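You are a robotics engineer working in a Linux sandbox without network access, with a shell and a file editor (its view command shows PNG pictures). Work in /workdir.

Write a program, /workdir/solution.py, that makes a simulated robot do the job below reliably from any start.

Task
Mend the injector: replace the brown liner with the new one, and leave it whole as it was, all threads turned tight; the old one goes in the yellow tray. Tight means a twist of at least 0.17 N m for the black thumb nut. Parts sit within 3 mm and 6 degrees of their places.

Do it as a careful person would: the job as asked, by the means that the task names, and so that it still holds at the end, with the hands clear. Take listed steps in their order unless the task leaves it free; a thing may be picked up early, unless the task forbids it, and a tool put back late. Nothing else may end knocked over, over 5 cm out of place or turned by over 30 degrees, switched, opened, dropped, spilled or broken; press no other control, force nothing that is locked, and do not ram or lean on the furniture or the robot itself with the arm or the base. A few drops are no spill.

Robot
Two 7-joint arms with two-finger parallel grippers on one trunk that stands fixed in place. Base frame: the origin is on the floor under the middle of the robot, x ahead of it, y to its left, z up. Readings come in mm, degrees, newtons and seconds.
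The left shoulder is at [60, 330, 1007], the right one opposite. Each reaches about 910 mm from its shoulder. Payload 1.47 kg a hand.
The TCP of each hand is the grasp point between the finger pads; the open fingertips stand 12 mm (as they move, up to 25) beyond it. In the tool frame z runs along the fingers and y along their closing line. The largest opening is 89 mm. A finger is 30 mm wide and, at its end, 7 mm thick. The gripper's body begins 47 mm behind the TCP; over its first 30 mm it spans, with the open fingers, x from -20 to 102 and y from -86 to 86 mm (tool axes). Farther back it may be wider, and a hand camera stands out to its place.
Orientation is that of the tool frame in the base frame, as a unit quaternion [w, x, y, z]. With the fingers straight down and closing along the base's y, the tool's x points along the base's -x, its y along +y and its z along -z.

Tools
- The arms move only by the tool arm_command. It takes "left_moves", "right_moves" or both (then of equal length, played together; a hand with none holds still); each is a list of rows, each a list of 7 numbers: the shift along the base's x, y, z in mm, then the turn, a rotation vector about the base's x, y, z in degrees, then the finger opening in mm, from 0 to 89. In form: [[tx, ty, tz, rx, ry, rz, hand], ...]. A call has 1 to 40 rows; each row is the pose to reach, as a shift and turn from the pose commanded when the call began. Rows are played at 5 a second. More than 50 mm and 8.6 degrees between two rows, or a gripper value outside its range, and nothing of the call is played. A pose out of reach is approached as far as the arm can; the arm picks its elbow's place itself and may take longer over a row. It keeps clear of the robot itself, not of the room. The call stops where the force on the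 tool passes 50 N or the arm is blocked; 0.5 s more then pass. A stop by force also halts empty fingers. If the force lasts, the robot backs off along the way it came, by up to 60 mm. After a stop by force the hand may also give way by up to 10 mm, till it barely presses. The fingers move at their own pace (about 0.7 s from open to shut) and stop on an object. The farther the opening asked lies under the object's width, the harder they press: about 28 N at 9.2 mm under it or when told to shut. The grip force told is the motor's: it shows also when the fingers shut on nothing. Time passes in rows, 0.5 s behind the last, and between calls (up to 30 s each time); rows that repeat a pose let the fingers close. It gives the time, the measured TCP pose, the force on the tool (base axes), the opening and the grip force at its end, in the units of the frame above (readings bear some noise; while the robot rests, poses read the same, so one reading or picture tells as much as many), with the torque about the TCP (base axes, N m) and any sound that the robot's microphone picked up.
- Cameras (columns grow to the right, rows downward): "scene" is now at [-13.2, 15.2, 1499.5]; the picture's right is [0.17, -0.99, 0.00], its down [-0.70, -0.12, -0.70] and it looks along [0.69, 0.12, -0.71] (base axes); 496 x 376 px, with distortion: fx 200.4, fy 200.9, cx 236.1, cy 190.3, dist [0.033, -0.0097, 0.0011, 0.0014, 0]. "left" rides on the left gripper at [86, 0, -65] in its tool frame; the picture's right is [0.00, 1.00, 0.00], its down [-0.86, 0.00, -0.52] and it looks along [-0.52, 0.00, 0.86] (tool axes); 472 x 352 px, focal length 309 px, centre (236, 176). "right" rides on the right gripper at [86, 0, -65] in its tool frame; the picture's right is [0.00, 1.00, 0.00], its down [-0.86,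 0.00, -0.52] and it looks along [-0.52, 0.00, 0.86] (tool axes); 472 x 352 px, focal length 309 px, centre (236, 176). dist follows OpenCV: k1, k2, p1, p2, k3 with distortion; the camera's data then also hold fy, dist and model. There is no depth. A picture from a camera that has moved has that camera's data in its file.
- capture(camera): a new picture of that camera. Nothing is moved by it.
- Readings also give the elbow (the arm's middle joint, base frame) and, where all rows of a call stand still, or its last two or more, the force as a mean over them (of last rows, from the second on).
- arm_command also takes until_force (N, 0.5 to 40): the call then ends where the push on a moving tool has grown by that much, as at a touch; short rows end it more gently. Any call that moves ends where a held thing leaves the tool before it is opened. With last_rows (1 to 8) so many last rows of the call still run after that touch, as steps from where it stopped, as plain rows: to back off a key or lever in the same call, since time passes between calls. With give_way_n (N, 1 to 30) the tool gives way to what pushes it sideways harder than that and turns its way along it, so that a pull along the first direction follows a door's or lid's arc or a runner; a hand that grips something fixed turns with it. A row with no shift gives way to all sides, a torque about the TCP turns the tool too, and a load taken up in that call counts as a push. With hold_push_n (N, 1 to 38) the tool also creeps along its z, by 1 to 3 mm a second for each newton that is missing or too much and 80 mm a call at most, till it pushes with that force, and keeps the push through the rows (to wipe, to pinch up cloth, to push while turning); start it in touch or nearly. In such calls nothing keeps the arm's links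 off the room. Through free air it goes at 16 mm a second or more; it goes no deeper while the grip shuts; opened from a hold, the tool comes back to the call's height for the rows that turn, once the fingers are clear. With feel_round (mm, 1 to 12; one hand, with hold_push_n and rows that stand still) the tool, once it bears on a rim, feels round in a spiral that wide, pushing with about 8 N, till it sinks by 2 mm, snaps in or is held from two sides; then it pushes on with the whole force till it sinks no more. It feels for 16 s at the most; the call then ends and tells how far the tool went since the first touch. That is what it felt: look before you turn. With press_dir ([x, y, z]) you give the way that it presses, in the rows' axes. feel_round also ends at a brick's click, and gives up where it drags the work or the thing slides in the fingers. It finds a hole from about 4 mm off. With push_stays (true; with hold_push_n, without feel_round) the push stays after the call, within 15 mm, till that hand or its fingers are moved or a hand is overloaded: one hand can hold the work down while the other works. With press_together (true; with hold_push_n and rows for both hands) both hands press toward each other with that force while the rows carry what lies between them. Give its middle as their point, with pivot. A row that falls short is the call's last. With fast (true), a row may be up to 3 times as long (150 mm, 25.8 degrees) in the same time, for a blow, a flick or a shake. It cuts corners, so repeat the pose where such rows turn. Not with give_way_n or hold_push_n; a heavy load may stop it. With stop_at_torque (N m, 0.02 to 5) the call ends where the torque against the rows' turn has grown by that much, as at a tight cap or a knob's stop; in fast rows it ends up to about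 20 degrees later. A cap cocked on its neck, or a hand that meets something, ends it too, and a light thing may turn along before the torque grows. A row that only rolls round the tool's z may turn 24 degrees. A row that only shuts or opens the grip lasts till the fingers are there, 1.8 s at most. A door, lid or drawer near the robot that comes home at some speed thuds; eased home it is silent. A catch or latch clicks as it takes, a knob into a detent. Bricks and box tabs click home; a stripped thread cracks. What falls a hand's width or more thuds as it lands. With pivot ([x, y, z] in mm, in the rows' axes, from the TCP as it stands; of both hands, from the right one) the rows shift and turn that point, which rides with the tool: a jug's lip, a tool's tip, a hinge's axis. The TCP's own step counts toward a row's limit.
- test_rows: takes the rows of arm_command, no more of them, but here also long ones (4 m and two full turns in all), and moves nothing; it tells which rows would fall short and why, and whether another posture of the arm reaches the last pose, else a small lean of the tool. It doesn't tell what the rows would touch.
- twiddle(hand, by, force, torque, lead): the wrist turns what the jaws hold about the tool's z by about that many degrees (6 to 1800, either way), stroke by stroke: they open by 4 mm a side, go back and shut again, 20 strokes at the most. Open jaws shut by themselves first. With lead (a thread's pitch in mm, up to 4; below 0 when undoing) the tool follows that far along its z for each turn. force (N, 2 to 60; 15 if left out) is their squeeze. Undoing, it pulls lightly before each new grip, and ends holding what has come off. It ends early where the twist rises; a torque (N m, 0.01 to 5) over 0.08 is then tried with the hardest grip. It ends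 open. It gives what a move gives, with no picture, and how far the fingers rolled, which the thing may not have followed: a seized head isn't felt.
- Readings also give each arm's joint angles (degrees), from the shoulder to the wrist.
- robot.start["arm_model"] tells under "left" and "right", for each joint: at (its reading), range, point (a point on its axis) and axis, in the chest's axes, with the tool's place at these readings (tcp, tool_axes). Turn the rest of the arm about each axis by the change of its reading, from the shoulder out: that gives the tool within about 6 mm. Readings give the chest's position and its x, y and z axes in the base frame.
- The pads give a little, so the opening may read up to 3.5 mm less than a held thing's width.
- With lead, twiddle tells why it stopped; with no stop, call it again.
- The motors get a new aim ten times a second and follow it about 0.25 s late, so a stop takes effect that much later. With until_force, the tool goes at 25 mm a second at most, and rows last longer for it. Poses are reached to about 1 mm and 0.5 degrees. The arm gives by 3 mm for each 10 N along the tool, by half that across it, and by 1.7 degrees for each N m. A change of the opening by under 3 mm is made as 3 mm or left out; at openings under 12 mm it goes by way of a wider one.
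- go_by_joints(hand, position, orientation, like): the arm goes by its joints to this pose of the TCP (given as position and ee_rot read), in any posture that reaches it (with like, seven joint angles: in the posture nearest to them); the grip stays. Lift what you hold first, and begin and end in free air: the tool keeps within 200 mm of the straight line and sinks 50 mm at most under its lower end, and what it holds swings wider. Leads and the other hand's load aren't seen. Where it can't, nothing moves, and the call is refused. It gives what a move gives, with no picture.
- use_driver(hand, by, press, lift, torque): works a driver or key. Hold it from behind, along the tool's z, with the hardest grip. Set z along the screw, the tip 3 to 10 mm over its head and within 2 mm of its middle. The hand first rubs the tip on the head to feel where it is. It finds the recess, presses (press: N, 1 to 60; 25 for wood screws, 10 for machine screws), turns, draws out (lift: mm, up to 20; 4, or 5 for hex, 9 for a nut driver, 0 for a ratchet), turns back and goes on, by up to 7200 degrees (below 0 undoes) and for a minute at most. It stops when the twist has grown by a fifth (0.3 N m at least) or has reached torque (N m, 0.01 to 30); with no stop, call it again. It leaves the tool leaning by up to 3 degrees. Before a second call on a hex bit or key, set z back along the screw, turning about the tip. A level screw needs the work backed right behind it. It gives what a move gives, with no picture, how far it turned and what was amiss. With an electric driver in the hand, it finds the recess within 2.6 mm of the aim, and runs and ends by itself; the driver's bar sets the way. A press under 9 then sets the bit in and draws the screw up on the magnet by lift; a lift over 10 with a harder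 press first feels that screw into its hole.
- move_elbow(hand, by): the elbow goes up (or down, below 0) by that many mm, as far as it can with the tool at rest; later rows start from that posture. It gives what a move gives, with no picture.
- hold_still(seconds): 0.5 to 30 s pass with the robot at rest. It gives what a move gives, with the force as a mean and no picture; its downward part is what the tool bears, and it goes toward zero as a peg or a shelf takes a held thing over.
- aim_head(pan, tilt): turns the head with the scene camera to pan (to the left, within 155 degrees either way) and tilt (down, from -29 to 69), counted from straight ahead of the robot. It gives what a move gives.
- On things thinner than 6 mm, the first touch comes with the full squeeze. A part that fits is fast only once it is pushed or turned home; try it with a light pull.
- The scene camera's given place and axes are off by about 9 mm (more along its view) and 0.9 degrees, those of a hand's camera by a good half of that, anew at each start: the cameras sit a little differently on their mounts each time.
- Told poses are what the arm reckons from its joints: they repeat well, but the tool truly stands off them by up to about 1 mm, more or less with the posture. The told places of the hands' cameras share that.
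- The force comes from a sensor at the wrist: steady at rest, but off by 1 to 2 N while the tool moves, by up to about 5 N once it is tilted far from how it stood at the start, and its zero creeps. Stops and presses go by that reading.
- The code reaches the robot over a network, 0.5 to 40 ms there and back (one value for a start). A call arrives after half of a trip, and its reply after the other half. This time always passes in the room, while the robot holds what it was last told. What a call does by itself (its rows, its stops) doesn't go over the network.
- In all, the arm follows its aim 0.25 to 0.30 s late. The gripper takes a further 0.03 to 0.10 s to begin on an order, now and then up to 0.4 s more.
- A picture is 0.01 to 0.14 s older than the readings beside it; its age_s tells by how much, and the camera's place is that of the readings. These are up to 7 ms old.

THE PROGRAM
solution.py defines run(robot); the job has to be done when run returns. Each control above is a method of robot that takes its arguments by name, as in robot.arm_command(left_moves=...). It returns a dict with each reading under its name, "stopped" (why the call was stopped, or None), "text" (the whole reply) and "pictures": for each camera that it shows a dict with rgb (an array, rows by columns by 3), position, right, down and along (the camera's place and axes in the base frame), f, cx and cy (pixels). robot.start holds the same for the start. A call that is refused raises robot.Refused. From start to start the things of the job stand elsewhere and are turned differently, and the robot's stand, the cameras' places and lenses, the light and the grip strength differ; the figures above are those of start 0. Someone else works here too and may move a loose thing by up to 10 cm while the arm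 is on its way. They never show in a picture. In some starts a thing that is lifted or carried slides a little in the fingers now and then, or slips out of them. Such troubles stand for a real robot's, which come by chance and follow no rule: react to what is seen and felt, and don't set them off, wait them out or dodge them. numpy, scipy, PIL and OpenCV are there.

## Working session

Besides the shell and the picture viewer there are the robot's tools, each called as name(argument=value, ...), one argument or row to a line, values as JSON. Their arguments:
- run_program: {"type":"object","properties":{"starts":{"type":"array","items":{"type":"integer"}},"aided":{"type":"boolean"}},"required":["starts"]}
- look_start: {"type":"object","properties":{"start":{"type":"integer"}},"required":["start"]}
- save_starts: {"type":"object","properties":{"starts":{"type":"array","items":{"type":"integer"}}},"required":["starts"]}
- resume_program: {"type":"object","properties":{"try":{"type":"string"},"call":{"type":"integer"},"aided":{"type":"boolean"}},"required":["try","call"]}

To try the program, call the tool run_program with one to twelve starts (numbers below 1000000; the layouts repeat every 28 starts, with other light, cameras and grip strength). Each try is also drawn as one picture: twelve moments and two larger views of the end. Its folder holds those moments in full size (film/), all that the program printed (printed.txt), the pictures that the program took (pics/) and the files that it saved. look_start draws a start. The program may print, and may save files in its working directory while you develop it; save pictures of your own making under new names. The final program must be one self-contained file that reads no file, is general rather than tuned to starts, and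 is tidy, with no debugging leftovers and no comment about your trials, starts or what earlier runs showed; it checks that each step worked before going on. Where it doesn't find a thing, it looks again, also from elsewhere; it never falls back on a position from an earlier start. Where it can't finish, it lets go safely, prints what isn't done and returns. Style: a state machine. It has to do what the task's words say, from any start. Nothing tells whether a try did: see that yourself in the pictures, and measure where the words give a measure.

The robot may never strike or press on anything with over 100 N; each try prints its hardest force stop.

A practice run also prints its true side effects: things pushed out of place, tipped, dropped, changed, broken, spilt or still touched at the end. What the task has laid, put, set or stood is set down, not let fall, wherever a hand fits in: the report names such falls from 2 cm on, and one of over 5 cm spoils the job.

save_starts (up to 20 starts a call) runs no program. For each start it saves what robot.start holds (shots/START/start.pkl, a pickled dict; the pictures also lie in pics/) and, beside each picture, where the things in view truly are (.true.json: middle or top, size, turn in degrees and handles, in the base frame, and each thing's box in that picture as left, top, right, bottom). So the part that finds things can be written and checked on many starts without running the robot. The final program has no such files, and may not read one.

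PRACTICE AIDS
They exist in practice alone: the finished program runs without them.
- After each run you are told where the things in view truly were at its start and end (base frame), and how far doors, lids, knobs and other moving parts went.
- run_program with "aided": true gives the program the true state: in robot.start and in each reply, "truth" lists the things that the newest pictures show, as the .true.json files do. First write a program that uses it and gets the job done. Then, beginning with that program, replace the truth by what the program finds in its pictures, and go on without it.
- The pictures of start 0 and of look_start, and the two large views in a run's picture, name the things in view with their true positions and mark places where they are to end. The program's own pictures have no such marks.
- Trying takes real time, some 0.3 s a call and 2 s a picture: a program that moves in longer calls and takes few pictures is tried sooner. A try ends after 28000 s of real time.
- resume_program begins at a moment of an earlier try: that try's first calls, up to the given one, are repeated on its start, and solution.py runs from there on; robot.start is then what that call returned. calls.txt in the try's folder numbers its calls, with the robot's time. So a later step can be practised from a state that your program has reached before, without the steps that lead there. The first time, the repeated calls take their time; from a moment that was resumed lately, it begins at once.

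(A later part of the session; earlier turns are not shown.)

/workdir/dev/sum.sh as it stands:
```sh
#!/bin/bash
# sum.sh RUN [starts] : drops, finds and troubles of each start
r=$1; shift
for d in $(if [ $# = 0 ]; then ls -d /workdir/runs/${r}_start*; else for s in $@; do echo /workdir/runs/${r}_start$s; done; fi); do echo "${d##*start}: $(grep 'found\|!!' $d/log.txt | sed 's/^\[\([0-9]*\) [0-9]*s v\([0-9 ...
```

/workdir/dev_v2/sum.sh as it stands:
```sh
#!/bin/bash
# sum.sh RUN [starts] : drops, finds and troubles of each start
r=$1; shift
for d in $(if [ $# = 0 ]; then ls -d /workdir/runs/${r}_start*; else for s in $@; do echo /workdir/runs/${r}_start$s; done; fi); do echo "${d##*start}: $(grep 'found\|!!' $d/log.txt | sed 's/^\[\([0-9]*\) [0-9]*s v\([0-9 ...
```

```bash
cd /workdir; grep -l take_by_bar runs/026_*/*.txt; ls runs/026_* | head -40; wc -l dev/p*.py
```

```text
runs/026_start0:
calls.txt
ck0024.pkl
ck0053.pkl
ck0061.pkl
ck0092.pkl
ck0099.pkl
ck0111.pkl
ck0120.pkl
ck0138.pkl
ck0149.pkl
film
film.png
log.txt
pics
printed.txt
solution.py
trace.txt
v000.pkl
v001.pkl
v002.pkl
v003.pkl
v004.pkl
v005.pkl
v006.pkl
v007.pkl
v008.pkl
v009.pkl
v010.pkl
v011.pkl
v012.pkl
v013.pkl
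v014.pkl
v015.pkl
v016.pkl
v017.pkl
v018.pkl
v019.pkl
v020.pkl
v021.pkl
  150 dev/p1_geom.py
   89 dev/p2_model.py
  149 dev/p3_fit.py
  180 dev/p4_find.py
  201 dev/p5_hand.py
  207 dev/p6_world.py
  208 dev/p7_plan.py
  540 dev/p8_job.py
 1724 total
```

```bash
cd /workdir/dev; ./sum.sh 026; grep -n "state\|->" ../runs/026_start0/log.txt | tail -30; cat p7_plan.py
```

```text
0: 138v21 head bench [674 465 768 ] 0 0|
103: 135v21 head bench [530 174 768 ] 0 0|
11: 135v21 head bench [602 378 768 ] 0 0|
20: 145v24 head bench [607 254 768 ] 0 0|
5: 137v21 head bench [508 151 768 ] 0 0|
9: 136v21 head bench [570 280 768 ] 0 0|


# ---------------------------------------------------------------- where to grip and where to put down

LEAST_PITCH, MOST_PITCH, TRAY_PITCH, ROLL_RANGE = -60.0, 30.0, -45.0, 150.0
DROP = 13.0     # how far over its resting place a small part may be let go, where the fingers can't get lower


class Obstacles:
    """What the hand has to keep clear of while it deals with a part."""

    def __init__(self, world, part, also=()):
        self.back, self.scene = world.back, [*world.scene(part), *also]
        self.points = np.vstack([apply(pose, edges_of([prism])) for prism, pose in self.scene])
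        self.gripper = gripper_shape(part.opening)
        self.gripper_points = edges_of(self.gripper, 10.0)

    def distance(self, points):
        behind = self.back + 0.5 * (points[:, 2] - BENCH) - points[:, 0]
        return float(min(behind.min(), distance_to(self.scene, points).min()))

    def clearance(self, tool):
        return min(self.distance(apply(tool, self.gripper_points)), distance_to(placed(self.gripper, tool), self.points).min())


class Planner:
    """Chooses the hand's poses. A choice is (merit, position, yaw, pitch, ...)."""

    def __init__(self, hand, world):
        self.hand, self.world = hand, world

    def yaws(self, spot, first, spacing):
        """Yaws that the last joint allows at a spot."""
        middle = self.hand.mid_yaw(spot)
        offsets = wrap(first - middle + np.arange(0, 360, spacing))
        return middle + offsets[np.abs(offsets) < ROLL_RANGE]

    def possible(self, choices, obstacles):
        """The choices that the arm reaches and at which the hand comes down clear of everything, the best first."""
        rated, choices = [], sorted(choices, key=lambda choice: choice[0])
        while choices or rated:
            if choices and (not rated or choices[-1][0] + 35 > rated[-1][0]):
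                merit, position, yaw, pitch, *rest = choices.pop()
                slack = self.hand.slack(stance(position + 35 * UP, yaw, pitch))
                if slack > 3 and obstacles.clearance(stance(position, yaw, pitch)) > 0.2:
                    clear = min(obstacles.clearance(stance(position + rise * UP, yaw, pitch)) for rise in (12, 35, 60))
                    if clear > 0.2:
                        rated.append((merit + 0.5 * min(slack, 25) + 1.5 * min(clear, 15), position, yaw, pitch, *rest))
                        rated.sort(key=lambda choice: choice[0])
                continue
            _, position, yaw, pitch, *rest = rated.pop()
            if not pitch or self.hand.can_reach(position, yaw, pitch, self.world.cruising_height(pitch)):
                dbg('choice', position, yaw, pitch, *rest)
                yield (position, yaw, pitch, *rest)

    def grasp(self, part, pose, plain, must_gain=False):
        """How to grip a plainly standing part with an upright hand, or another so as to turn it upright or nearer to it
        or, failing that, to carry it as it is: the position, yaw and pitch, the pitch for putting it down, and whether
        it then stands."""
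        choices = []
        for pose in [pose, part.turned_over(pose)] if part.reversible and not plain else [pose]:
            spot, axis = pose[:3, 3], pose[:3, 2]
            level = 15 < tilt_of(pose) < 165
            for yaw in self.yaws(spot, bearing(axis), 180) if level else self.yaws(spot, yaw_of(pose), 15 if plain else 30):
                slant = float(np.degrees(np.arctan2(axis @ heading(yaw), axis[2])))
                for pitch, lean, merit in self.swings(part, slant, plain, must_gain):
                    stands = abs(slant - lean + pitch) < 15
                    merit += self.liking(part, pose, yaw) - 0.03 * abs(yaw - self.hand.yaw)
                    merit -= sum(40 for tried in part.misses if length(np.subtract(tried, (yaw, pitch))) < 20)
                    for hold, position in self.finger_places(part, pose, plain, yaw, pitch, lean, stands):
                        choices.append((merit + hold, position, yaw, pitch, lean, stands))
        plate = placed(HEAD[:1], pose) if part is self.world.head and not plain else ()
        return next(self.possible(choices, Obstacles(self.world, part, plate)), None)

    def bar_grasp(self, part):
        """The position, yaw and pitch for gripping the head by its bar, beside the neck, if it lies on its side."""
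        pose, choices = part.pose, []
        if part is not self.world.head or abs(pose[2, 1]) < 0.55:
            return None
        for yaw in self.yaws(pose[:3, 3], yaw_of(pose), 180):
            for x, depth, pitch in product((33, -33, 42, -42, 51, -51), (4, -2, -7), (0.0, -20.0, 20.0, -40.0)):
                tips = apply(pose, [x, 0, BAR_THICK / 2]) + (15 * abs(np.sin(np.radians(pitch))) - depth) * UP
                position = tips - fingertip(BAR_THICK) * stance(tips, yaw, pitch)[:3, 2]
                choices.append((3 * depth - 1.6 * abs(x) - abs(pitch) - 0.03 * abs(yaw - self.hand.yaw), position, yaw, pitch))
        return next(self.possible(choices, Obstacles(self.world, part, placed(HEAD[1:3], pose))), None)

    def can_grip(self, part):
        return self.grasp(part, part.pose, part.place == 'bench') or self.bar_grasp(part)

    def swings(self, part, slant, plain, must_gain):
        """Pitches for gripping and for putting down a part whose axis slants so, and their merit."""
        leaning = (-15.0, -30.0, -45.0, LEAST_PITCH, 15.0, MOST_PITCH) if not plain else () if must_gain else (-20.0, -40.0, MOST_PITCH)
        for pitch in (0.0, *leaning):
            if part is self.world.old:
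                yield pitch, TRAY_PITCH, -0.6 * abs(wrap(slant + pitch - TRAY_PITCH - 90, 180)) - 0.2 * abs(pitch)
                continue
            aims = [(wrap(slant - side * tilt), leeway, 160 - tilt) for tilt, leeway in part.rests.items()
                    for side in ((1, -1) if tilt else (1,)) if not tilt or tilt < abs(slant) - 20]
            for swing, leeway, merit in aims + [(0.0, 0, 0)] * (not must_gain):
                lean = round(float(np.clip(pitch + swing, LEAST_PITCH, MOST_PITCH)), 1)
                missing = abs(pitch + swing - lean)
                if missing < leeway + 0.1:
                    yield pitch, lean, merit - 0.6 * missing - 0.12 * (abs(pitch) + abs(lean)) - 25 * bool(pitch)

    def liking(self, part, pose, yaw):
        """The camera is to look along the injector's bar, and the head is to go back the way round that it was."""
        injector = self.world.injector
        if part is self.world.head or part is self.world.ring and part.place == 'injector':
            along = abs(wrap(yaw - yaw_of(pose), 180)) < 5
            fitting = wrap(yaw - yaw_of(pose) + yaw_of(injector) - self.hand.mid_yaw(injector[:3, 3]))
            return 25.0 * along + 50.0 * (tilt_of(pose) < 15 and abs(fitting) < ROLL_RANGE - 10)
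        return 0.0

    def finger_places(self, part, pose, plain, yaw, pitch, lean, stands):
        """Positions of the TCP at which the pads cover much of the part's axis, and their merit. The fingers' corners
        stay over what the part rests on, now and when it is put down."""
        across, _, along = stance([0, 0, 0], yaw, pitch)[:3, :3].T
        down = (stance([0, 0, 0], yaw, pitch) @ inverse(stance([0, 0, 0], yaw, lean)))[:3, :3] @ -UP
        axis = apply(pose, np.outer(np.arange(part.span[0] + 0.5, part.span[1]), UP))
        aside, ahead = (values.ravel() for values in np.meshgrid(np.arange(-20, 20.1, 1.0), np.arange(-4, 22, 0.5)))
        tips = axis.mean(0) + np.outer(aside, across) + np.outer(ahead, along)
        corners = tips[:, None] + np.outer([15, -15], across)
        offsets = axis - axis.mean(0)
        inside = np.minimum(15 - np.abs(offsets @ across - aside[:, None]), ahead[:, None] - offsets @ along)
        covered = np.clip(inside / 4, 0, 1).sum(1)
        body = apply(pose, corners_of(part.shape))
        drop = np.maximum((corners @ down).max(1) - (body @ down).max() + (part.floor if stands else 1.0), 0)
        allowed = (covered >= 3) & ((drop <= DROP) | (part is self.world.old))
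        if part is self.world.head or part.place == 'injector':
            allowed &= apply(inverse(pose), corners)[..., 2].min(1) >= part.floor - 0.01
        if part is self.world.head and not plain:
            way = np.array([rise * UP - back * along for rise in (0, 8, 16, 24) for back in (0, 8, 16, 24, 32)])
            edges = apply(inverse(pose), corners[allowed][:, :, None] + way)
            allowed[allowed] = HEAD[0].distance(edges * [0, 1, 1]).min((1, 2), initial=np.inf) > 2
        merit = 2 * np.minimum(covered, 8) + 0.3 * covered - 0.8 * drop * (part is not self.world.old) - 0.15 * np.abs(aside)
        ground = body[:, 2].min() + min(1.8, part.width / 12)
        for height in (ground, BENCH + PLATE_TOP + 1) if not plain and ground < BENCH + PLATE_TOP else (ground,):
            rating = np.where(allowed & (corners[..., 2].min(1) >= height - 0.01), merit, -np.inf)
            if np.isfinite(rating.max()):
                yield float(rating.max()), tips[rating.argmax()] - fingertip(part.width) * along

    def rest(self, part, yaw, pitch, height):
        """For the TCP over the origin: its height when the held part or a finger touches a level at the given height,
        and the part's corners then."""
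        tool = stance([0, 0, 0], yaw, pitch)
        body = apply(tool @ part.pose, corners_of(part.shape))
        rise = height - min(body[:, 2].min(), apply(tool, corners_of(finger_shape(part.width)))[:, 2].min())
        return rise, body + rise * UP

    def parking(self, part):
        """The position, yaw and pitch for setting the held part down on bare bench, well away from its edges. The best
        place is kept for the head. A part that doesn't sit squarely in the fingers is put where the hand can get a
        better grip on it."""
        hand, world, obstacles = self.hand, self.world, Obstacles(self.world, part)
        tilt = tilt_of(stance([0, 0, 0], 0, part.lean) @ part.pose)
        stands = (min(tilt, 180 - tilt) if part.reversible else tilt) < part.rests[0] + 4
        spacing = 5 if stands else 16
        cells = Plan.GRID[::spacing, ::spacing].reshape(-1, 3)
        reach = np.linalg.norm(cells - at(hand.shoulder, 0), axis=1)
        cells, reach = (values[(world.room[Plan.cells(cells)] > 32) & (reach < 690)] for values in (cells, reach))
        cost = np.linalg.norm(cells - at(world.injector[:3, 3], 0), axis=1) + np.maximum(reach - 600, 0) * 0.9
        cost += np.maximum(130 - world.margin[Plan.cells(cells)], 0) * 1.5
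        if part is not world.head:
            cramped = np.maximum(52 - world.room[Plan.cells(cells)], 0)
            kept = world.head.pose[:3, 3] if world.head.place == 'bench' else cells[np.argmin(cost + 20 * cramped)]
            cost += 0.5 * np.maximum(150 - np.linalg.norm(cells - at(kept, 0), axis=1), 0)
        for cell in cells[np.argsort(cost)]:
            choices = []
            for yaw in self.yaws(cell, hand.mid_yaw(cell), 22.5):
                rise, body = self.rest(part, yaw, part.lean, BENCH)
                position = at(cell - body.mean(0), rise)
                body = np.linspace(body, body.mean(0), 4).reshape(-1, 3) + at(position, 0)
                if world.room[Plan.cells(body)].min() > 16 and obstacles.distance(body) > 32:
                    choices.append((-0.03 * abs(yaw - hand.yaw) - 0.05 * abs(yaw - hand.mid_yaw(cell)), position, yaw, part.lean))
            for choice in self.possible(choices, obstacles):
                pose = stance(*choice) @ part.pose
                pose = upright(pose) if stands else shift(z=BENCH - apply(pose, corners_of(part.shape))[:, 2].min()) @ pose
                if part.square or self.grasp(part, pose, stands, True):
                    return choice
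        raise Trouble('there is no free place on the bench')

    def discarding(self, part):
        """The position, yaw and pitch for laying the held liner in the tray, as nearly level as may be."""
        middle, choices = self.world.tray[:3, 3], []
        for pitch in (TRAY_PITCH, -30.0, -15.0, 0.0):
            for yaw in self.hand.mid_yaw(middle) + np.arange(-60, 61, 15):
                rise, body = self.rest(part, yaw, pitch, BENCH + TRAY_FLOOR + 1)
                position = at(middle - 0.7 * body.mean(0), rise)
                choices.append((BENCH - body[:, 2].mean() - 0.02 * abs(yaw - self.hand.mid_yaw(middle)), position, yaw, pitch))
        return next(self.possible(choices, Obstacles(self.world, part)), None)

    def fitting_yaw(self, part):
        """The yaw for fitting the held part: with the camera along the bar if the hand is upright."""
        hand, world = self.hand, self.world
        seat = world.injector @ world.seat_of(part)
        if part is world.head:
            first = yaw_of(seat) - yaw_of(stance([0, 0, 0], 0) @ part.pose)
            return self.yaws(seat[:3, 3], first, 180)[0]
        if not part.lean:
            return hand.easy_yaw(seat[:3, 3], yaw_of(seat))
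        choices, obstacles = [], Obstacles(world, part)
        for yaw in self.yaws(seat[:3, 3], yaw_of(seat), 15):
            position = seat[:3, 3] - (stance([0, 0, 0], yaw, part.lean) @ part.pose)[:3, 3]
            clear = obstacles.clearance(stance(position + (DROP + 10) * UP, yaw, part.lean))
            choices.append((2 * min(clear, 12), position + 65 * UP, yaw, part.lean))
        for _, yaw, _ in self.possible(choices, obstacles):
            return yaw
        raise Trouble(f'the hand has no way to fit {part.name}')
```

```bash
cd /workdir/dev; cat p8_job.py
```

```text
# ---------------------------------------------------------------- the job

STROKE, SNUG, TIGHT = 270.0, 0.12, 0.17
SURVEY = [((430, 330, 1080), 45), ((470, 160, 1080), 15), ((480, -30, 1080), -10)]
MOST_TROUBLES, MOST_STEPS = 16, 260


class Job:
    """The state machine. Each state is a method that returns the next one."""

    def __init__(self, robot):
        self.robot = robot
        self.hand = Hand(robot, 'left')
        self.world = World(self.hand)
        self.planner = Planner(self.hand, self.world)
        self.part = None            # the part that is being worked on
        self.focus = None           # where the hand was at the last trouble
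        self.pulled = np.zeros(3)   # how far the robot has slid the injector
        self.troubles = 0

    def run(self, state):
        steps = 0
        while state:
            dbg('==', state.__name__, self.part and self.part.name, self)
            steps += 1
            try:
                if steps > MOST_STEPS and state == self.decide:
                    raise Hopeless("the job doesn't get on")
                state = state()
            except (Trouble, self.robot.Refused) as trouble:
                print(f'{state.__name__}: {trouble}')
                self.troubles += 1
                self.focus = self.hand.position
                if state == self.give_up:
                    state = self.report
                elif self.troubles > MOST_TROUBLES or isinstance(trouble, Hopeless):
                    state = self.give_up
                else:
                    state = self.recover

    # ---- moves that several states share

    def rise(self, pitch=None):
        """Takes the hand up over everything."""
        hand = self.hand
        height = self.world.cruising_height(hand.pitch if pitch is None else pitch)
        if hand.position[2] < height - 2:
            hand.go(hand.within_reach(at(hand.position, height), 3, hand.yaw, hand.pitch), pitch=hand.pitch)
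        return height

    def travel(self, position, yaw, pitch=0.0):
        """Goes over everything to above a place, or as near to it as the arm reaches."""
        height = max(self.rise(pitch), position[2])
        self.hand.go(self.hand.within_reach(at(position, height), 3, yaw, pitch), yaw, pitch)

    def look_round(self, place, height, count=4):
        """Pictures from over a place, with the hand rolled on between them."""
        hand = self.hand
        spot = hand.within_reach([min(place[0], self.world.back + 0.5 * (height - BENCH) - 140), place[1], height])
        way = 1 if hand.yaw - hand.mid_yaw(hand.position) < 0 else -1
        self.travel(spot, hand.mid_yaw(spot) - way * (180 - 180 / count))
        pictures = [hand.look()]
        for _ in range(count - 1):
            hand.roll(way * 360 / count)
            pictures.append(hand.look())
        return pictures

    def sink(self, position, careful=14.0, within=0.6):
        """Goes down to a place, slowly at the last. Tells by how much it fell short."""
        hand = self.hand
        if hand.position[2] > position[2] + careful + 2:
            if hand.move_to(position + careful * UP, 4.0, 5.0) > 2:
                return length(position - hand.position)
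        hand.go(at(position, hand.position[2]), pitch=hand.pitch, within=within)
        return hand.move_to(position)

    def reach_down(self, position):
        short = self.sink(position)
        if short > 2:
            raise Trouble(f'the fingers met something {short:.0f} mm too early')

    def lift(self, height):
        if self.hand.move_to(self.hand.position + height * UP, 6.0, 2.5) > 2:
            raise Trouble(f"{self.part.name} doesn't come free")

    def let_go(self, part, place):
        part.pose, part.place = self.world.pose_of(part), place
        self.hand.open_to(part.opening)

    def confirm(self, part):
        """Makes sure by a picture that a part sits in its place on the injector."""
        self.rise()
        picture = self.hand.look()
        self.world.sight_injector(picture)
        if not self.world.is_seated(part, [picture]):
            raise Trouble(f"{part.name} isn't seen in its place")

    # ---- finding the things

    def prepare(self):
        """Puts the right arm out of the way and brings the left one into a plain posture."""
        other = Hand(self.robot, 'right')
        other.unwind(np.array([330.0, -480.0, 1100.0]), -45)
        self.hand.unwind(np.array(SURVEY[0][0], float), SURVEY[0][1])
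        return self.survey

    def survey(self):
        """Finds the things, and measures how the camera sits on the hand from views all round the injector."""
        hand, world = self.hand, self.world
        pictures = []
        for position, yaw in SURVEY:
            hand.go(np.add(position, [15 * (self.troubles % 3), 40 * (self.troubles % 4), 0]), yaw, -12)
            pictures.append(hand.look())
        score, start = Plan(pictures).find_slab('teal', 150, 120, PLATE_TOP)
        dbg('slab', score)
        if score < 0.5:
            raise Trouble("the injector isn't seen")
        world.injector = start
        for height in (LOOKOUT, HOVER + 3):
            position = hand.within_reach(at(start[:3, 3], height))
            hand.go(position, hand.mid_yaw(position) + np.sign(hand.yaw - hand.mid_yaw(position)) * 135)
            pictures += self.look_round(position, height)
        start, mount = Plan(pictures[-8:-4]).find_slab('teal', 150, 120, PLATE_TOP)[1], hand.mount

        def locate(picture):
            return lambda n: (picture.tool @ mount @ nudge(n[:6]), start @ shift(*n[6:8]) @ turn(z=n[8]))

        numbers, marks = fit_edges([(picture, world.assembly(), [], locate(picture)) for picture in pictures],
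                                   [10, 10, 10, 2, 2, 2, 8, 8, 5], [14, 10, 6, 4, 3, 2, 2])
        dbg('calibration', numbers, np.array([good / max(tried, 1) for good, tried in marks]) * 100)
        if any(good <= 0.55 * tried for good, tried in marks[-8:]):
            raise Trouble("the views of the injector don't agree")
        hand.mount, world.injector = mount @ nudge(numbers[:6]), locate(pictures[0])(numbers)[1]
        for picture in pictures:
            picture.pose = picture.tool @ hand.mount
        plan = Plan(pictures)
        (tray_score, tray), (rod_score, holder) = plan.find_slab('yellow', 130, 110, 18), plan.find_rod('blue', 40, 78)
        dbg('injector', world.injector[:3, 3], yaw_of(world.injector), 'tray', tray_score, tray[:3, 3], 'holder', rod_score, holder[:3, 3])
        if tray_score < 0.5 or rod_score < 0.2:
            raise Trouble("the tray or the new liner isn't seen")
        world.tray = tray
        world.set_holder(holder)
        world.set_bench(plan)
        return self.decide

    def recover(self):
        """After a trouble: lets go of what isn't held properly, and takes the hand up."""
        hand, world = self.hand, self.world
        if world.room is None:
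            hand.go(at(hand.position, max(hand.position[2], LOOKOUT)), within=30)
            return self.prepare
        if not hand.holding and self.part:
            world.lose(self.part)
            hand.open_to(max(self.part.opening, hand.width + 4))
        self.rise()
        return self.search

    def search(self):
        """Looks the bench over for things that have been moved and for a lost part, from one place after another."""
        hand, world = self.hand, self.world
        self.part = part = world.first('hand') or world.first('lost')
        middle = world.injector[:3, 3]
        places = [self.focus, middle, *(middle + [x, y, 0] for x in (-60, 90) for y in (-220, 220, 420))]
        tried = []
        for place in places:
            if not hand.holding:
                hand.open_to(80)
                self.travel(at(hand.position, LOOKOUT), hand.yaw)
                if hand.contorted:
                    hand.unwind(hand.position, hand.mid_yaw(hand.position))
            pictures = self.look_round(place, HOVER if hand.holding else LOOKOUT)
            world.find_again(pictures)
            if not part or part.place != 'lost':
                return self.decide
            liking = -np.linalg.norm(Plan.GRID - at(self.focus, 0), axis=2) / 1000
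            liking[(world.margin < 2) | (Plan.GRID[..., 0] > world.back + 10)] = -np.inf
            specks = Plan(pictures, world.scene(part)).find_specks(part.colour, part.width, liking)
            for spot, _ in zip(specks, range(3)):
                if all(apart(spot, other) > 15 for other in tried):
                    tried.append(spot)
                    if self.inspect(part, spot):
                        return self.decide
        raise Hopeless(f"{part.name} isn't found where the hand can get at it")

    def inspect(self, part, spot):
        """Looks closely at a spot where a lost part may be. Tells whether it is there."""
        world = self.world
        pictures = self.look_round(spot, max(HOVER, spot[2] + 70))
        if apart(spot, world.injector[:3, 3]) < 90:
            world.sight_injector(*pictures)
            if world.is_seated(part, pictures):
                part.place = 'injector'
                return True
        over_tray = distance_to(placed(TRAY, world.tray), at(spot, BENCH + 2)) < 0
        if part is world.old and over_tray and world.lies_in_tray(part, pictures):
            part.place = 'tray'
            return True
        for other in world.parts:
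            if other.place == 'bench' and apart(other.pose[:3, 3], spot) < 90 and not world.stands_there(other, pictures):
                world.lose(other)
        if not world.identify(part, pictures, spot):
            return False
        if part is not world.old and tilt_of(part.pose) < 6 and abs(part.pose[2, 3] - BENCH) < 2.5:
            part.pose, part.place = upright(part.pose), 'bench'
        dbg('found', part.name, part.place, apply(part.pose, part.middle), tilt_of(part.pose), bearing(part.pose[:3, 2]))
        if world.first('lost', 'astray', but=part) or self.planner.can_grip(part):
            return True
        world.lose(part)
        return False

    # ---- choosing the next step

    def decide(self):
        """Picks the next step from where the parts are."""
        world = self.world
        self.part = world.first('hand') or world.first('lost') or self.next_astray() or self.next_part()
        part = self.part
        if not part:
            return self.finish
        if part.place == 'hand':
            return self.discard if part is world.old else self.fit if part.square and part is self.next_part() else self.park
        if part.place == 'lost':
            self.focus = part.pose[:3, 3]
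            return self.search
        if part.place != 'astray' and self.shortfall() > 0:
            self.part = None
            return self.pull_nearer
        if part.place == 'injector' and part.thread:
            return self.unscrew if world.old.place == 'injector' else self.tighten if part.thread == 'snug' else self.screw
        return self.take

    def next_astray(self):
        """A part that has fallen; of several, one that the others leave room to grip."""
        astray = [part for part in self.world.parts if part.place == 'astray']
        return next((part for part in astray if part is astray[-1] or self.planner.can_grip(part)), None)

    def next_part(self):
        """The part whose turn it is: outermost first till the old liner is out, then innermost first."""
        world = self.world
        if world.old.place == 'injector':
            return world.first('injector')
        waiting = [part for part in (world.new, world.ring, world.head, *world.nuts) if part.place != 'injector' or part.thread in ('on', 'off')]
        return next(iter(waiting + [nut for nut in world.nuts if nut.thread != 'tight']), None)

    # ---- sliding the injector

    def shortfall(self):
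        """By how much the injector stands too far off for the upright hand."""
        spots = [at(apply(self.world.injector, [x, 0, 0]), z) for x, z in ((STUD_X, HOVER), (-STUD_X, HOVER), (0, HOVER + 25))]
        return 6.0 - min(self.hand.slack(stance(spot, 0)) for spot in spots)

    def pull_nearer(self):
        self.slide_injector(-(self.shortfall() + 10) * heading(bearing(self.world.injector[:3, 3] - self.hand.shoulder)))
        return self.decide

    def slide_injector(self, way):
        """Takes the injector by its column, with the hand leaning for reach, and slides it over the bench."""
        hand, world = self.hand, self.world
        hand.open_to(62)
        for _ in range(2):
            middle = world.injector[:3, 3]
            yaw = hand.mid_yaw(middle) + wrap(yaw_of(world.injector) - hand.mid_yaw(middle), 180)
            self.travel(middle, yaw, -25)
            world.sight_injector(hand.look())
        self.reach_down(at(world.injector[:3, 3] + 10 * heading(yaw), BENCH + 83))
        hand.grip(44.5)
        before = hand.position
        try:
            hand.slide(way, 4.0)
        finally:
            self.pulled += at(hand.position - before, 0)
            world.injector = shift(*at(hand.position - before, 0)) @ world.injector
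            hand.open_to(62)
        self.rise()
        world.sight_injector(hand.look())

    # ---- the nuts

    def reach_nut(self, nut, way):
        """Brings the open fingers round a nut on its stud, with the wrist wound back for a stroke that way."""
        hand, world = self.hand, self.world
        hand.open_to(nut.opening)
        spot = world.pose_of(nut)[:3, 3]
        self.travel(spot, hand.mid_yaw(spot) - way * STROKE / 2)
        world.sight_injector(hand.look())
        height = BENCH + nut.seat[2, 3] + 8.5 + fingertip(nut.width)
        self.reach_down(at(world.pose_of(nut)[:3, 3], height))
        return height

    def stroke(self, nut, degrees, **options):
        """Grips a nut and turns it. Tells whether it turned all the way."""
        whole = self.hand.roll(degrees, opening=nut.width - 10, **options)
        self.hand.check_grip(nut.width)
        self.hand.holding = False
        return whole

    def wind_back(self, nut, way, height):
        hand = self.hand
        hand.roll(hand.mid_yaw(hand.position) - way * STROKE / 2 - hand.yaw, opening=nut.opening, rise=height - hand.position[2])

    def unscrew(self):
        """Turns a nut back, stroke by stroke, till a light pull lifts it."""
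        hand, world, nut = self.hand, self.world, self.part
        height = self.reach_nut(nut, 1)
        for stroke in range(14):
            self.stroke(nut, STROKE)
            if not hand.touch(4 * UP, 3.0, 1.0):
                dbg('off after', stroke + 1)
                nut.thread = 'off'
                self.hold(nut, shift(z=4) @ world.pose_of(nut), 0.0, True)
                self.lift(14)
                return self.decide
            self.wind_back(nut, 1, height)
        raise Trouble(f"{nut.name} doesn't come off")

    def screw(self):
        """Runs a nut down till it is snug."""
        nut = self.part
        height = self.reach_nut(nut, -1)
        for stroke in range(12):
            if not self.stroke(nut, -STROKE, rise=-0.8, stop_at_torque=SNUG):
                dbg('snug after', stroke + 1)
                self.hand.open_to(nut.opening)
                nut.thread = 'snug'
                self.confirm(nut)
                return self.decide
            self.wind_back(nut, -1, height)
        raise Trouble(f"{nut.name} doesn't run down")

    def tighten(self):
        """Turns a snug nut on in small steps till the twist at the resting wrist is well over what is asked."""
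        hand, nut = self.hand, self.part
        self.reach_nut(nut, -1)
        nut.thread = 'on'
        hand.play([[0] * 6] * 3)
        zero = hand.twist
        self.stroke(nut, 0)
        for turned in np.arange(5, STROKE, 5):
            hand.roll(-5)
            dbg('twist', turned, hand.twist - zero)
            if hand.twist - zero > TIGHT + (0.1 if turned < 120 else 0.05):
                hand.open_to(nut.opening)
                nut.thread = 'tight'
                self.confirm(nut)
                return self.decide
        raise Trouble(f"{nut.name} doesn't get tight")

    # ---- carrying parts

    def hold(self, part, pose, lean, square):
        """Notes how a part sits in the shut fingers."""
        self.hand.check_grip(part.width)
        part.pose, part.place, part.lean, part.square = inverse(self.hand.pose) @ pose, 'hand', lean, square
        gripped = apply(part.pose, np.mean(part.span) * UP)
        part.pose = shift(y=-gripped[1]) @ part.pose
        dbg('held', gripped, self.hand.width, lean, square)

    def sight_standing(self, part):
        """Looks at a standing part from two sides or, if that leaves a doubt, from four."""
        for count, doubt in ((2, 0.1), (4, 0.0)):
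            if self.world.stands_there(part, self.look_round(part.pose[:3, 3], HOVER, count), doubt):
                return
        raise Trouble(f"{part.name} isn't where it was")

    def take(self):
        """Looks at a part, grips it and lifts it free."""
        hand, world, part = self.hand, self.world, self.part
        hand.open_to(part.opening)
        spot, plain = world.pose_of(part)[:3, 3], part.place != 'astray'
        if part.place == 'injector':
            self.travel(spot, hand.easy_yaw(spot, yaw_of(world.injector)))
            world.sight_injector(hand.look())
        elif plain:
            self.sight_standing(part)
        pose = world.pose_of(part)
        grasp = self.planner.grasp(part, pose, plain)
        if not grasp and part.place == 'astray':
            return self.take_by_bar
        if not grasp:
            raise Trouble(f'the hand has no way to grip {part.name}')
        position, yaw, pitch, lean, stands = grasp
        part.misses += [(yaw, pitch)] * (not plain)
        self.travel(position, yaw, pitch)
        self.reach_down(position)
        hand.grip(part.width)
        if part.reversible and (stance(position, yaw, lean) @ inverse(stance(position, yaw, pitch)) @ pose)[2, 2] < 0:
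            pose = part.turned_over(pose)
        top = HOLDER_TOP if part.place == 'holder' else part.rim if pose[2, 3] > BENCH + 14 else 0.0
        self.hold(part, pose, lean, stands and (part is world.new or plain and not pitch))
        self.lift(max(8.0, BENCH + top + 6 - pose[2, 3]))
        part.misses = []
        return self.decide

    def take_by_bar(self):
        """Takes the lying head by its bar, where its neck can't be got at, to lay it down in a better place."""
        hand, part = self.hand, self.part
        grasp = self.planner.bar_grasp(part)
        if not grasp:
            raise Trouble(f'the hand has no way to grip {part.name}')
        self.travel(*grasp)
        self.reach_down(grasp[0])
        hand.grip(BAR_THICK)
        slant = np.degrees(np.arctan(part.pose[2, 2] / part.pose[2, 1]))
        pose = part.pose @ shift(z=BAR_THICK / 2) @ turn(x=slant) @ shift(z=-BAR_THICK / 2)
        part.pose, part.place, part.lean, part.square = inverse(hand.pose) @ pose, 'hand', grasp[2], False
        self.lift(20)
        return self.decide

    def park(self):
        """Sets the held part down on the bench."""
        hand, world, part = self.hand, self.world, self.part
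        position, yaw, pitch = self.planner.parking(part)
        self.travel(position, yaw, pitch)
        short = self.sink(position - 9 * UP, 24, 1.5)
        dbg('short', short)
        if not 0 < short < 22:
            world.room[np.linalg.norm(Plan.GRID - at(position, 0), axis=2) < 50] = 0
            raise Trouble(f"{part.name} didn't come to rest on the bench")
        if not part.square:
            hand.slide(UP)
        self.let_go(part, 'bench' if part.square and short < 12 else 'lost')
        part.pose = upright(part.pose)
        self.rise()
        return self.decide

    def discard(self):
        """Lays the old liner in the tray, and looks whether it lies there."""
        hand, world, part = self.hand, self.world, self.part
        for _ in range(2):
            choice = self.planner.discarding(part)
            if not choice:
                raise Trouble('the hand has no way to the tray')
            self.travel(*choice)
            world.sight_tray(hand.look())
        short = self.sink(choice[0] - 8 * UP, 24, 1.5)
        dbg('short', short)
        if short > 20:
            raise Trouble(f'{part.name} met something over the tray')
        hand.slide(2.5 * UP)
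        self.let_go(part, 'tray')
        hand.move_to(hand.position + 25 * UP, 4.0, 5.0)
        self.rise()
        hand.open_to(80)
        picture = hand.look()
        world.sight_tray(picture)
        if not world.lies_in_tray(part, [picture]):
            raise Trouble(f"{part.name} isn't seen in the tray")
        return self.decide

    def fit(self):
        """Puts the held part in its place on the injector."""
        hand, world, part = self.hand, self.world, self.part
        depth = part.rim - world.seat_of(part)[2, 3]
        for attempt in range(4):
            self.line_up(part, 12, attempt == 0)
            picture = hand.look()
            world.sight_injector(picture)
            self.sight_held(part, picture)
            self.line_up(part, 6)
            if not self.sink(hand.position - (world.gap_under(part) + 8) * UP, 44):
                raise Trouble(f'{part.name} met nothing where its seat should be')
            dbg('gap', world.gap_under(part), hand.reading('ft_force'))
            if attempt and world.gap_under(part) > depth - 3:
                self.feel_in()
            if 2.5 < world.gap_under(part) < depth - 3:
                hand.move_to(hand.position - (world.gap_under(part) + 2) * UP, 7.0)
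                dbg('pushed', world.gap_under(part), hand.reading('ft_force'))
            if world.gap_under(part) < min(depth / 2, DROP + 5):
                self.let_go(part, 'injector')
                hand.move_to(hand.position + 12 * UP, 4.0, 5.0)
                self.confirm(part)
                return self.decide
            self.lift(depth + 6 - world.gap_under(part))
        part.square = False
        raise Trouble(f"{part.name} doesn't go into its place")

    def sight_held(self, part, picture):
        """Corrects from a picture how a part sits in the fingers, where it may have slid."""
        hand, world = self.hand, self.world
        pose = world.pose_of(part)
        frame = shift(*apply(pose, np.mean(part.span) * UP)) @ turn(z=hand.yaw)
        pose, share = world.sight_part(part, [picture], pose, [0.7, 0.5, 3, 0, 0, 3 * (part is world.head)], (8, 5, 3, 2), frame)
        if share > part.least_share + 0.1:
            part.pose = inverse(hand.pose) @ pose
        elif part is world.head:
            part.square = False
            raise Trouble(f'{part.name} sits askew in the fingers')

    def line_up(self, part, gap, from_afar=False):
        """Holds a part with this gap over its place on the injector."""
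        hand, world = self.hand, self.world
        yaw = self.planner.fitting_yaw(part) if from_afar or not part.lean else hand.yaw
        position = apply(world.injector, at(part.seat[:3, 3], part.rim + gap)) - (stance([0, 0, 0], yaw, part.lean) @ part.pose)[:3, 3]
        if from_afar:
            self.travel(position, yaw, part.lean)
        hand.go(position, yaw, part.lean, within=1.5 if gap > 6 else 0.4)

    def feel_in(self):
        """Feels round for the hole with the part resting on its rim."""
        self.hand.play([[0] * 6] * 5, hold_push_n=5.0, feel_round=4.0, press_dir=[0.0, 0.0, -1.0])
        dbg('felt', self.hand.reply['stopped'])

    # ---- ending

    def finish(self):
        """Slides the injector back if it was pulled nearer, looks it over once more and takes the hand away."""
        world = self.world
        if length(self.pulled) > 15:
            self.slide_injector(-self.pulled)
        pictures = self.look_round(world.injector[:3, 3], HOVER, 2)
        world.sight_injector(*pictures)
        for self.part in (world.head, *world.nuts):
            if not world.is_seated(self.part, pictures):
                raise Trouble(f"{self.part.name} isn't seen in its place")
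        self.part = None
        self.travel(np.array(SURVEY[0][0], float), 90)
        return self.report

    def give_up(self):
        """Sets down what the hand holds and takes the hand away."""
        self.part = self.world.first('hand')
        if self.hand.holding and self.part:
            self.park()
        self.hand.open_to(max(self.hand.opening, min(self.hand.width + 10, 89)))
        if self.world.room is not None:
            self.travel(np.array(SURVEY[0][0], float), 90)
        return self.report

    def report(self):
        world = self.world
        undone = [f'{part.name} is not in its place' for part in world.parts if part.place != ('tray' if part is world.old else 'injector')]
        undone += [f'{nut.name} has not been tightened' for nut in world.nuts if nut.thread != 'tight']
        print('Not done: ' + '; '.join(undone) + '.' if undone else 'The injector is mended.')


def run(robot):
    job = Job(robot)
    job.run(job.prepare)
```

```bash
cd /workdir/dev; cat debug.py; cat p6_world.py
```

```text
# ======== development logging, checkpoints and made-up drops
import pickle as _pickle, time as _time, builtins as _builtins, glob as _glob
np.set_printoptions(precision=1, suppress=True, linewidth=250)
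_LOG = []
_LAST = {}
_LOGF = open('log.txt', 'w')
_look = Hand.look
def _logged_look(self):
    p = _look(self)
    job = _LAST.get('job'); w = job.world
    _LOG.append(1)
    known = dict(injector=w.injector, tray=w.tray, holder=w.holder, parts=[(q.place, q.pose, q.thread) for q in w.parts], part=w.parts.index(job.part) if job.part else None)
    _pickle.dump(dict(data=_LAST['pic'], tool=p.tool, width=self.width, mount=self.mount, truth=_LAST.get('truth'), clock=self.reply['clock'], tag=_LAST.get('tag'), state=_LAST.get('state'), known=known), open('v%03d.pkl' % (len(_LOG) - 1), 'wb'))
    return p
Hand.look = _logged_look
class _Spy:
    def __init__(s, robot):
        s.r = robot; s.start = robot.start; s.Refused = robot.Refused; s.f = open('trace.txt', 'w'); s.n = 0
    def __getattr__(s, name):
        def call(**kw):
            if name == 'arm_command' and _LAST.get('drop'): kw = _LAST['drop'](s, kw)
            s.n += 1
            r = getattr(s.r, name)(**kw)
            if name == 'capture':
                _LAST['pic'] = r['pictures'][kw['camera']]; _LAST['truth'] = r.get('truth')
                s.f.write('%d capture %s v%03d\n' % (s.n, kw['camera'], len(_LOG)))
            elif 'clock' in r and 'left_position' in r:
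                rows = kw.get('left_moves')
                arg = ('%dx%s' % (len(rows), np.round(rows[-1], 1)) if rows else '') + ''.join(' %s=%s' % (k, v) for k, v in kw.items() if not k.endswith('_moves') and k not in ('like', 'orientation'))
                ex = ' | '.join(l for l in r['text'].split('\n') if not l.startswith(('clock', 'left_', 'right_', 'chest', 'head pan', 'left joints', 'right joints')))
                s.f.write('%d %.1f %s %s -> %s w%.1f g%.0f F%s T%s J%s %s\n' % (s.n, r['clock'], name[:3], arg, r['left_position'], r['left_width'], r['left_grasp_force'], r['left_ft_force'], r['left_ft_torque'], [round(j) for j in r['left_joint angles']], ex[:260]))
                _LAST['clock'] = r['clock']
            _LAST['n'] = s.n
            s.f.flush()
            return r
        return call
def _state_of(job):
    h, w = job.hand, job.world
    return dict(hand={k: v for k, v in vars(h).items() if k not in ('robot', 'reply')}, reply={k: v for k, v in h.reply.items() if k not in ('pictures', 'truth')},
                world={k: v for k, v in vars(w).items() if k in ('injector', 'holder', 'tray', 'room', 'margin', 'back')},
                parts=[{k: v for k, v in vars(p).items() if k in ('place', 'pose', 'thread', 'lean', 'square', 'misses')} for p in w.parts],
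                job=dict(focus=job.focus, pulled=job.pulled, troubles=job.troubles), n=_LAST.get('n', 0))
def _restore(robot, d):
    job = Job.__new__(Job); h = Hand.__new__(Hand); vars(h).update(d['hand']); h.robot = robot; h.reply = d['reply']
    job.robot, job.hand, job.world, job.part = robot, h, World(h), None
    job.planner = Planner(h, job.world); vars(job.world).update(d['world']); vars(job).update(d['job'])
    for p, q in zip(job.world.parts, d['parts']): vars(p).update(q)
    return job
def dbg(*a):
    if a[0] == '==':
        job = a[-1]; a = a[:-1]; _LAST['job'] = job; _LAST['state'] = a[1]
        if _time.time() - _LAST.setdefault('t0', _time.time()) > CFG.get('cap', 1500): raise SystemError('real time cap')
        if a[1] == 'decide':
            _pickle.dump(_state_of(job), open('ck%04d.pkl' % _LAST.get('n', 0), 'wb'))
            if CFG.get('until') and eval(CFG['until'], dict(w=job.world, left=_LAST.get('wanted'))): raise SystemExit
            return
        _plan_drop(job, a[1])
    _builtins.print('[%d %.0fs v%d]' % (_LAST.get('n', 0), _LAST.get('clock', 0), len(_LOG) - 1), *[round(float(x), 2) if isinstance(x, (float, np.floating)) else x for x in a], file=_LOGF, flush=True)
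def print(*a):
    dbg('!!', *a)
    if a[0].startswith(('The inj', 'Not done')): _builtins.print(a[0][:60])
_RNG = None
def _plan_drop(job, state):
    """Opens the fingers for a moment somewhere in a carry, to practise what follows a slip."""
    _LAST['drop'] = None
    wanted = _LAST.setdefault('wanted', None)
    if wanted is None:
        wanted = _LAST['wanted'] = list(CFG.get('drops', []))
        if CFG.get('random'):
            options = CFG.get('options', [(k, 'park') for k in range(4)] + [(4, 'discard')] + [(k, 'fit') for k in (0, 1, 2, 3, 5)])
            wanted += [options[i] for i in _RNG.choice(len(options), CFG['random'], replace=False)]
    key = (job.world.parts.index(job.part), state) if job.part else None
    if key not in wanted: return
    wanted.remove(key)
    left = [int(_RNG.integers(*CFG.get('rows', (1, 22))))]
    def hook(spy, kw):
        rows = kw['left_moves']
        if not job.hand.holding: return kw
        if len(rows) < left[0]:
            left[0] -= len(rows); return kw
        _LAST['drop'] = None
        k = max(left[0] - 1, 0)
        rows = rows[:k] + [r[:6] + [job.part.width + 6] for r in (rows[k:] + rows[-1:] * 3)[:3]]
        dbg('DROP', job.part.name, k)
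        spy.n += 1
        spy.r.arm_command(left_moves=rows)
        return dict(left_moves=[[0.0] * 6 + [job.hand.opening]] * 3)
    _LAST['drop'] = hook
def run(robot):
    global _RNG
    t = _time.time(); spy = _Spy(robot)
    _RNG = np.random.default_rng([CFG.get('salt', 0), int(abs(sum(robot.start.get('left_position', [0])) * 10))])
    try:
        if CFG.get('resume'):
            d = _pickle.load(open(CFG['resume'], 'rb')); job = _restore(spy, d); spy.n = _LAST['n'] = d['n']
            job.run(job.decide)
        else:
            job = Job(spy); job.run(job.prepare)
    except SystemExit: _builtins.print('enough')
    finally: dbg('real time %.0f s' % (_time.time() - t))


# ---------------------------------------------------------------- what is where

THREAD_LENGTH = 5.0
HOVER, LOOKOUT = BENCH + 152.0, BENCH + 240.0


class Part:
    """A loose part. Its place is 'injector', 'holder', 'bench' (standing), 'astray', 'hand', 'tray' or 'lost'.
    Its pose is in the tool's frame while it is held, else in the base frame."""

    def __init__(self, name, shape, width, span, floor, seat, rim, rests):
        marked = shape[2 if shape is HEAD else -1]
        self.name, self.shape, self.colour = name, shape, marked.colour
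        self.core = np.outer(np.linspace(marked.low + 2, marked.high - 2, 12), UP)      # its axis where it has that colour
        self.width = width      # its diameter where it is gripped
        self.span = span        # the stretch of its axis where it is gripped
        self.floor = floor      # how far over its foot the fingertips stay
        self.seat = seat        # its pose in the injector's frame
        self.rim = rim          # the height in that frame at which it stands when it misses its hole or pin
        self.opening = width + (9.5 if shape is NUT else 14)
        self.reversible = len(shape) == 1
        self.middle = (corners_of(shape).min(0) + corners_of(shape).max(0)) / 2
        self.rests = rests      # the tilts at which it rests, each with how far from it it may be let go
        self.least_share = 0.35 if shape is HEAD else 0.5       # of its outline that shows where it is
        self.least_fill = 0.2 if shape is HEAD else 0.5         # of its core that shows its colour
        self.place, self.pose = 'injector', None
        self.thread = 'on' if shape is NUT else None      # then 'off', 'snug' and 'tight'
        self.lean = 0.0         # the hand's pitch for putting it down
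        self.square = True      # whether it sits in the fingers well enough to be fitted
        self.misses = []        # the hand's yaws and pitches that have been tried since it was last lifted

    def turned_over(self, pose):
        return pose @ shift(z=self.shape[0].high) @ turn(x=180)


class World:
    """What the robot knows about the things on the bench."""

    def __init__(self, hand):
        self.hand = hand
        self.nuts = [Part(f'the {name} thumb nut', NUT, 24.4, (6.5, 20), 5.0, shift(x, 0, 86), STUD_TOP, {0: 10, 49: 6, 90: 12, 180: 0})
                     for name, x in (('first', STUD_X), ('second', -STUD_X))]
        self.head = Part('the head', HEAD, 22.0, (10, 35), 12.0, shift(z=FLANGE_TOP), STUD_TOP, {0: 42, 90: 0, 101: 0, 180: 0})
        self.ring = Part('the seal ring', RING, 15.7, (0, 8.6), 1.8, shift(z=FLANGE_TOP), 16 + LINER_LENGTH, {0: 40, 90: 0})
        self.old, self.new = (Part(name, shape, 6.35, (52, LINER_LENGTH), 63.0, shift(z=16), FLANGE_TOP, {0: 1, 90: 0})
                              for name, shape in (('the brown liner', OLD_LINER), ('the new liner', NEW_LINER)))
        self.new.place = 'holder'
        self.parts = [*self.nuts, self.head, self.ring, self.old, self.new]
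        self.injector = self.holder = self.tray = None
        self.room = self.margin = None
        self.back = np.inf      # where the clutter at the back of the bench begins

    def first(self, *places, but=None):
        return next((part for part in self.parts if part.place in places and part is not but), None)

    def seat_of(self, part):
        return part.seat @ shift(z=THREAD_LENGTH if part.thread == 'off' else 0.0)

    def pose_of(self, part):
        if part.place == 'injector':
            return self.injector @ self.seat_of(part)
        return self.hand.pose @ part.pose if part.place == 'hand' else part.pose

    def gap_under(self, part):
        """How far a part is over its seat."""
        return self.pose_of(part)[2, 3] - BENCH - self.seat_of(part)[2, 3]

    def lose(self, part):
        part.pose, part.place = self.pose_of(part), 'lost'

    def set_holder(self, pose):
        self.holder, self.new.pose, self.new.place = pose, pose @ shift(z=HOLDER_FLOOR), 'holder'

    def set_bench(self, plan):
        self.room, self.margin = plan.room(self.injector[:3, 3])
        bare = self.room[:, np.abs(Plan.YS - self.injector[1, 3]) < 300] > 0
        self.back = float(np.percentile((bare * Plan.XS[:, None]).max(0)[bare.any(0)], 10))

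    def assembly(self):
        """The shape of the injector with the parts that are on it."""
        shape = list(BODY)
        for part in self.parts:
            if part.place == 'injector':
                shape += moved(part.shape, *self.seat_of(part)[[0, 2], 3])
        return shape

    def scene(self, *without):
        """All known prisms with their poses, but for those of the given parts and shapes."""
        things = [(BODY, self.injector), (HOLDER, self.holder), (TRAY, self.tray)]
        things = [(shape, pose) for shape, pose in things if not any(shape is thing for thing in without)]
        things += [(part.shape, self.pose_of(part)) for part in self.parts if part not in without and part.place not in ('lost', 'tray')]
        return [item for shape, pose in things if pose is not None for item in placed(shape, pose)]

    def cruising_height(self, pitch):
        """The height at which the hand and its load pass over everything, on the way to this pitch."""
        held = self.first('hand')
        top = max(apply(pose, prism.corners())[:, 2].max() for prism, pose in self.scene(held))
        points = corners_of(finger_shape(20))
        if held:
            points = np.vstack([points, apply(held.pose, corners_of(held.shape))])
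        hang = max(-apply(stance([0, 0, 0], 0, angle), points)[:, 2].min() for angle in np.linspace(self.hand.pitch, pitch, 6))
        return max(HOVER, top + hang + (40 if held is self.head and not held.square else 14))

    def sight(self, name, shape, others, pictures, known, guesses):
        """The pose of a thing that stands on the bench about where it stood or, if that fits clearly better, about where
        it is guessed to be."""
        fits = []
        for start in (known, *(aligned(guess, known) for guess in guesses)):
            def pose(numbers):
                return start @ shift(*numbers[:2]) @ turn(z=numbers[2])

            items = [(picture, shape, others, lambda n, picture=picture: (picture.pose, pose(n))) for picture in pictures]
            numbers, marks = fit_edges(items, [8, 8, 6], (8, 5, 3, 2, 2), leeway=1.0 if len(pictures) == 1 else 1.6)
            share, count = pooled(marks)
            dbg(name, pose(numbers)[:3, 3] - known[:3, 3], wrap(yaw_of(pose(numbers)) - yaw_of(known)), share, count)
            fits.append((share * (count >= 40) if start is known else share * (count >= 100) - 0.1, pose(numbers)))
        merit, pose = best_of(fits)
        if merit < 0.6:
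            raise Trouble(f"{name} isn't where it was")
        return pose

    def sight_injector(self, *pictures, guesses=()):
        others = self.scene(BODY, *(part for part in self.parts if part.place == 'injector'))
        self.injector = self.sight('the injector', self.assembly(), others, pictures, self.injector, guesses)

    def sight_tray(self, *pictures, guesses=()):
        self.tray = self.sight('the tray', TRAY_OUTSIDE, self.scene(TRAY), pictures, self.tray, guesses)

    def sight_part(self, part, pictures, start, sigmas, radii=(10, 6, 4, 3, 2), frame=None):
        """Fits a part's outline to pictures, shifting and turning it in the given frame or its own. Gives its pose,
        and the share of its outline that was seen."""
        frame = start if frame is None else frame
        others = self.scene(part)

        def pose(numbers):
            return frame @ nudge(numbers) @ inverse(frame) @ start

        items = [(picture, part.shape, others, lambda n, picture=picture: (picture.pose, pose(n))) for picture in pictures]
        numbers, marks = fit_edges(items, np.maximum(sigmas, 1e-3), radii, spacing=1.5)
        share, count = pooled(marks)
        dbg(part.name, part.place, numbers, share, count)
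        return pose(numbers), share * (count >= 6)

    def stands_there(self, part, pictures, doubt=0.0):
        """Whether pictures show a standing part about where it stood. If so, its place is corrected."""
        pose, share = self.sight_part(part, pictures, part.pose, [8, 8, 0, 0, 0, 10 * (part is self.head)])
        if share > part.least_share + doubt:
            part.pose = pose
        return share > part.least_share + doubt

    def is_seated(self, part, pictures):
        """Whether pictures show a part in its place on the injector."""
        seat = self.injector @ self.seat_of(part)
        pose, share = self.sight_part(part, pictures, seat, [0.5, 0.5, 4, 0, 0, 0], (6, 4, 3, 2))
        return share > part.least_share and apart(pose[:3, 3], seat[:3, 3]) < 2 and -7 < pose[2, 3] - seat[2, 3] < (7 if part.thread == 'on' else 3)

    def find_again(self, pictures):
        """Notes where pictures show the injector, the tray and the holder, which may have been moved."""
        plan = Plan(pictures)
        for sight, (score, pose) in ((self.sight_injector, plan.find_slab('teal', 150, 120, PLATE_TOP)),
                                     (self.sight_tray, plan.find_slab('yellow', 130, 110, 18))):
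            if score > 0.55:
                with suppress(Trouble):
                    sight(*pictures, guesses=[pose, pose @ turn(z=90)])
        score, pose = plan.find_rod('blue', 40, 78)
        dbg('again', 'rod', score, pose[:3, 3])
        if self.new.place in ('holder', 'lost') and score > 0.45 and apart(pose[:3, 3], self.injector[:3, 3]) > 80:
            self.set_holder(pose)

    def lies_in_tray(self, part, pictures):
        """Whether pictures show most of a liner on the tray's floor."""
        floor = apply(self.tray, np.stack(np.meshgrid(np.arange(-60, 61), np.arange(-50, 51), TRAY_FLOOR + 3), -1)[:, :, 0])
        area = Plan(pictures, placed(TRAY, self.tray)).presence(part.colour, floor, 0.5).sum()
        dbg('area', area)
        return area > 0.3 * part.width * LINER_LENGTH

    def identify(self, part, pictures, spot):
        """Finds how a part lies near a spot: at one of the tilts at which it rests, or leaning on something. Tells
        whether it is there."""
        plan = Plan(pictures, self.scene(part))
        liking = -np.linalg.norm(Plan.GRID - at(spot, 0), axis=2) / 100
        spot = next(plan.find_specks(part.colour, part.width, liking), spot)
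        ground = plan.scene + placed(WORKTOP, shift(z=BENCH))

        def rate(pose, change, free):
            frame = shift(*apply(pose, part.middle))
            pose, share = self.sight_part(part, pictures, frame @ change @ inverse(frame) @ pose, [3, 3, 2, free, free, 6], (6, 3, 2, 2), frame)
            gap = distance_to(ground, apply(pose, edges_of(part.shape))).min()
            fill = plan.presence(part.colour, apply(pose, part.core)[None], untold=0.5).mean()
            dbg('fit', tilt_of(pose), share, gap, fill)
            return share - 0.01 * free - 0.04 * max(abs(gap) - 1.5, 0) - max(part.least_fill - fill, 0), pose

        resting = best_of(rate(pose, turn(z=yaw), 0) for tilt in part.rests for pose in plan.find_poses(part.shape, part.colour, spot, tilt)
                          for yaw in (np.arange(0, 180, 12) if part is self.head and tilt in (0, 180) else [0]))
        leaning = best_of(rate(pose, shift(), 6) for pose in plan.find_poses(part.shape, part.colour, spot, None))
        for change in np.random.default_rng(0).normal(size=(40, 6)) * [2, 2, 2, 6, 6, 4]:
            if part is self.head and max(resting[0], leaning[0]) < 0.5:
                leaning = best_of([leaning, rate(leaning[1], nudge(change), 6)])
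        merit, pose = best_of([resting, leaning])
        if merit < part.least_share:
            return False
        if part.reversible and pose[2, 2] < 0:
            pose = part.turned_over(pose)
        part.pose, part.place = aligned(pose, part.pose), 'astray'
        return True
```

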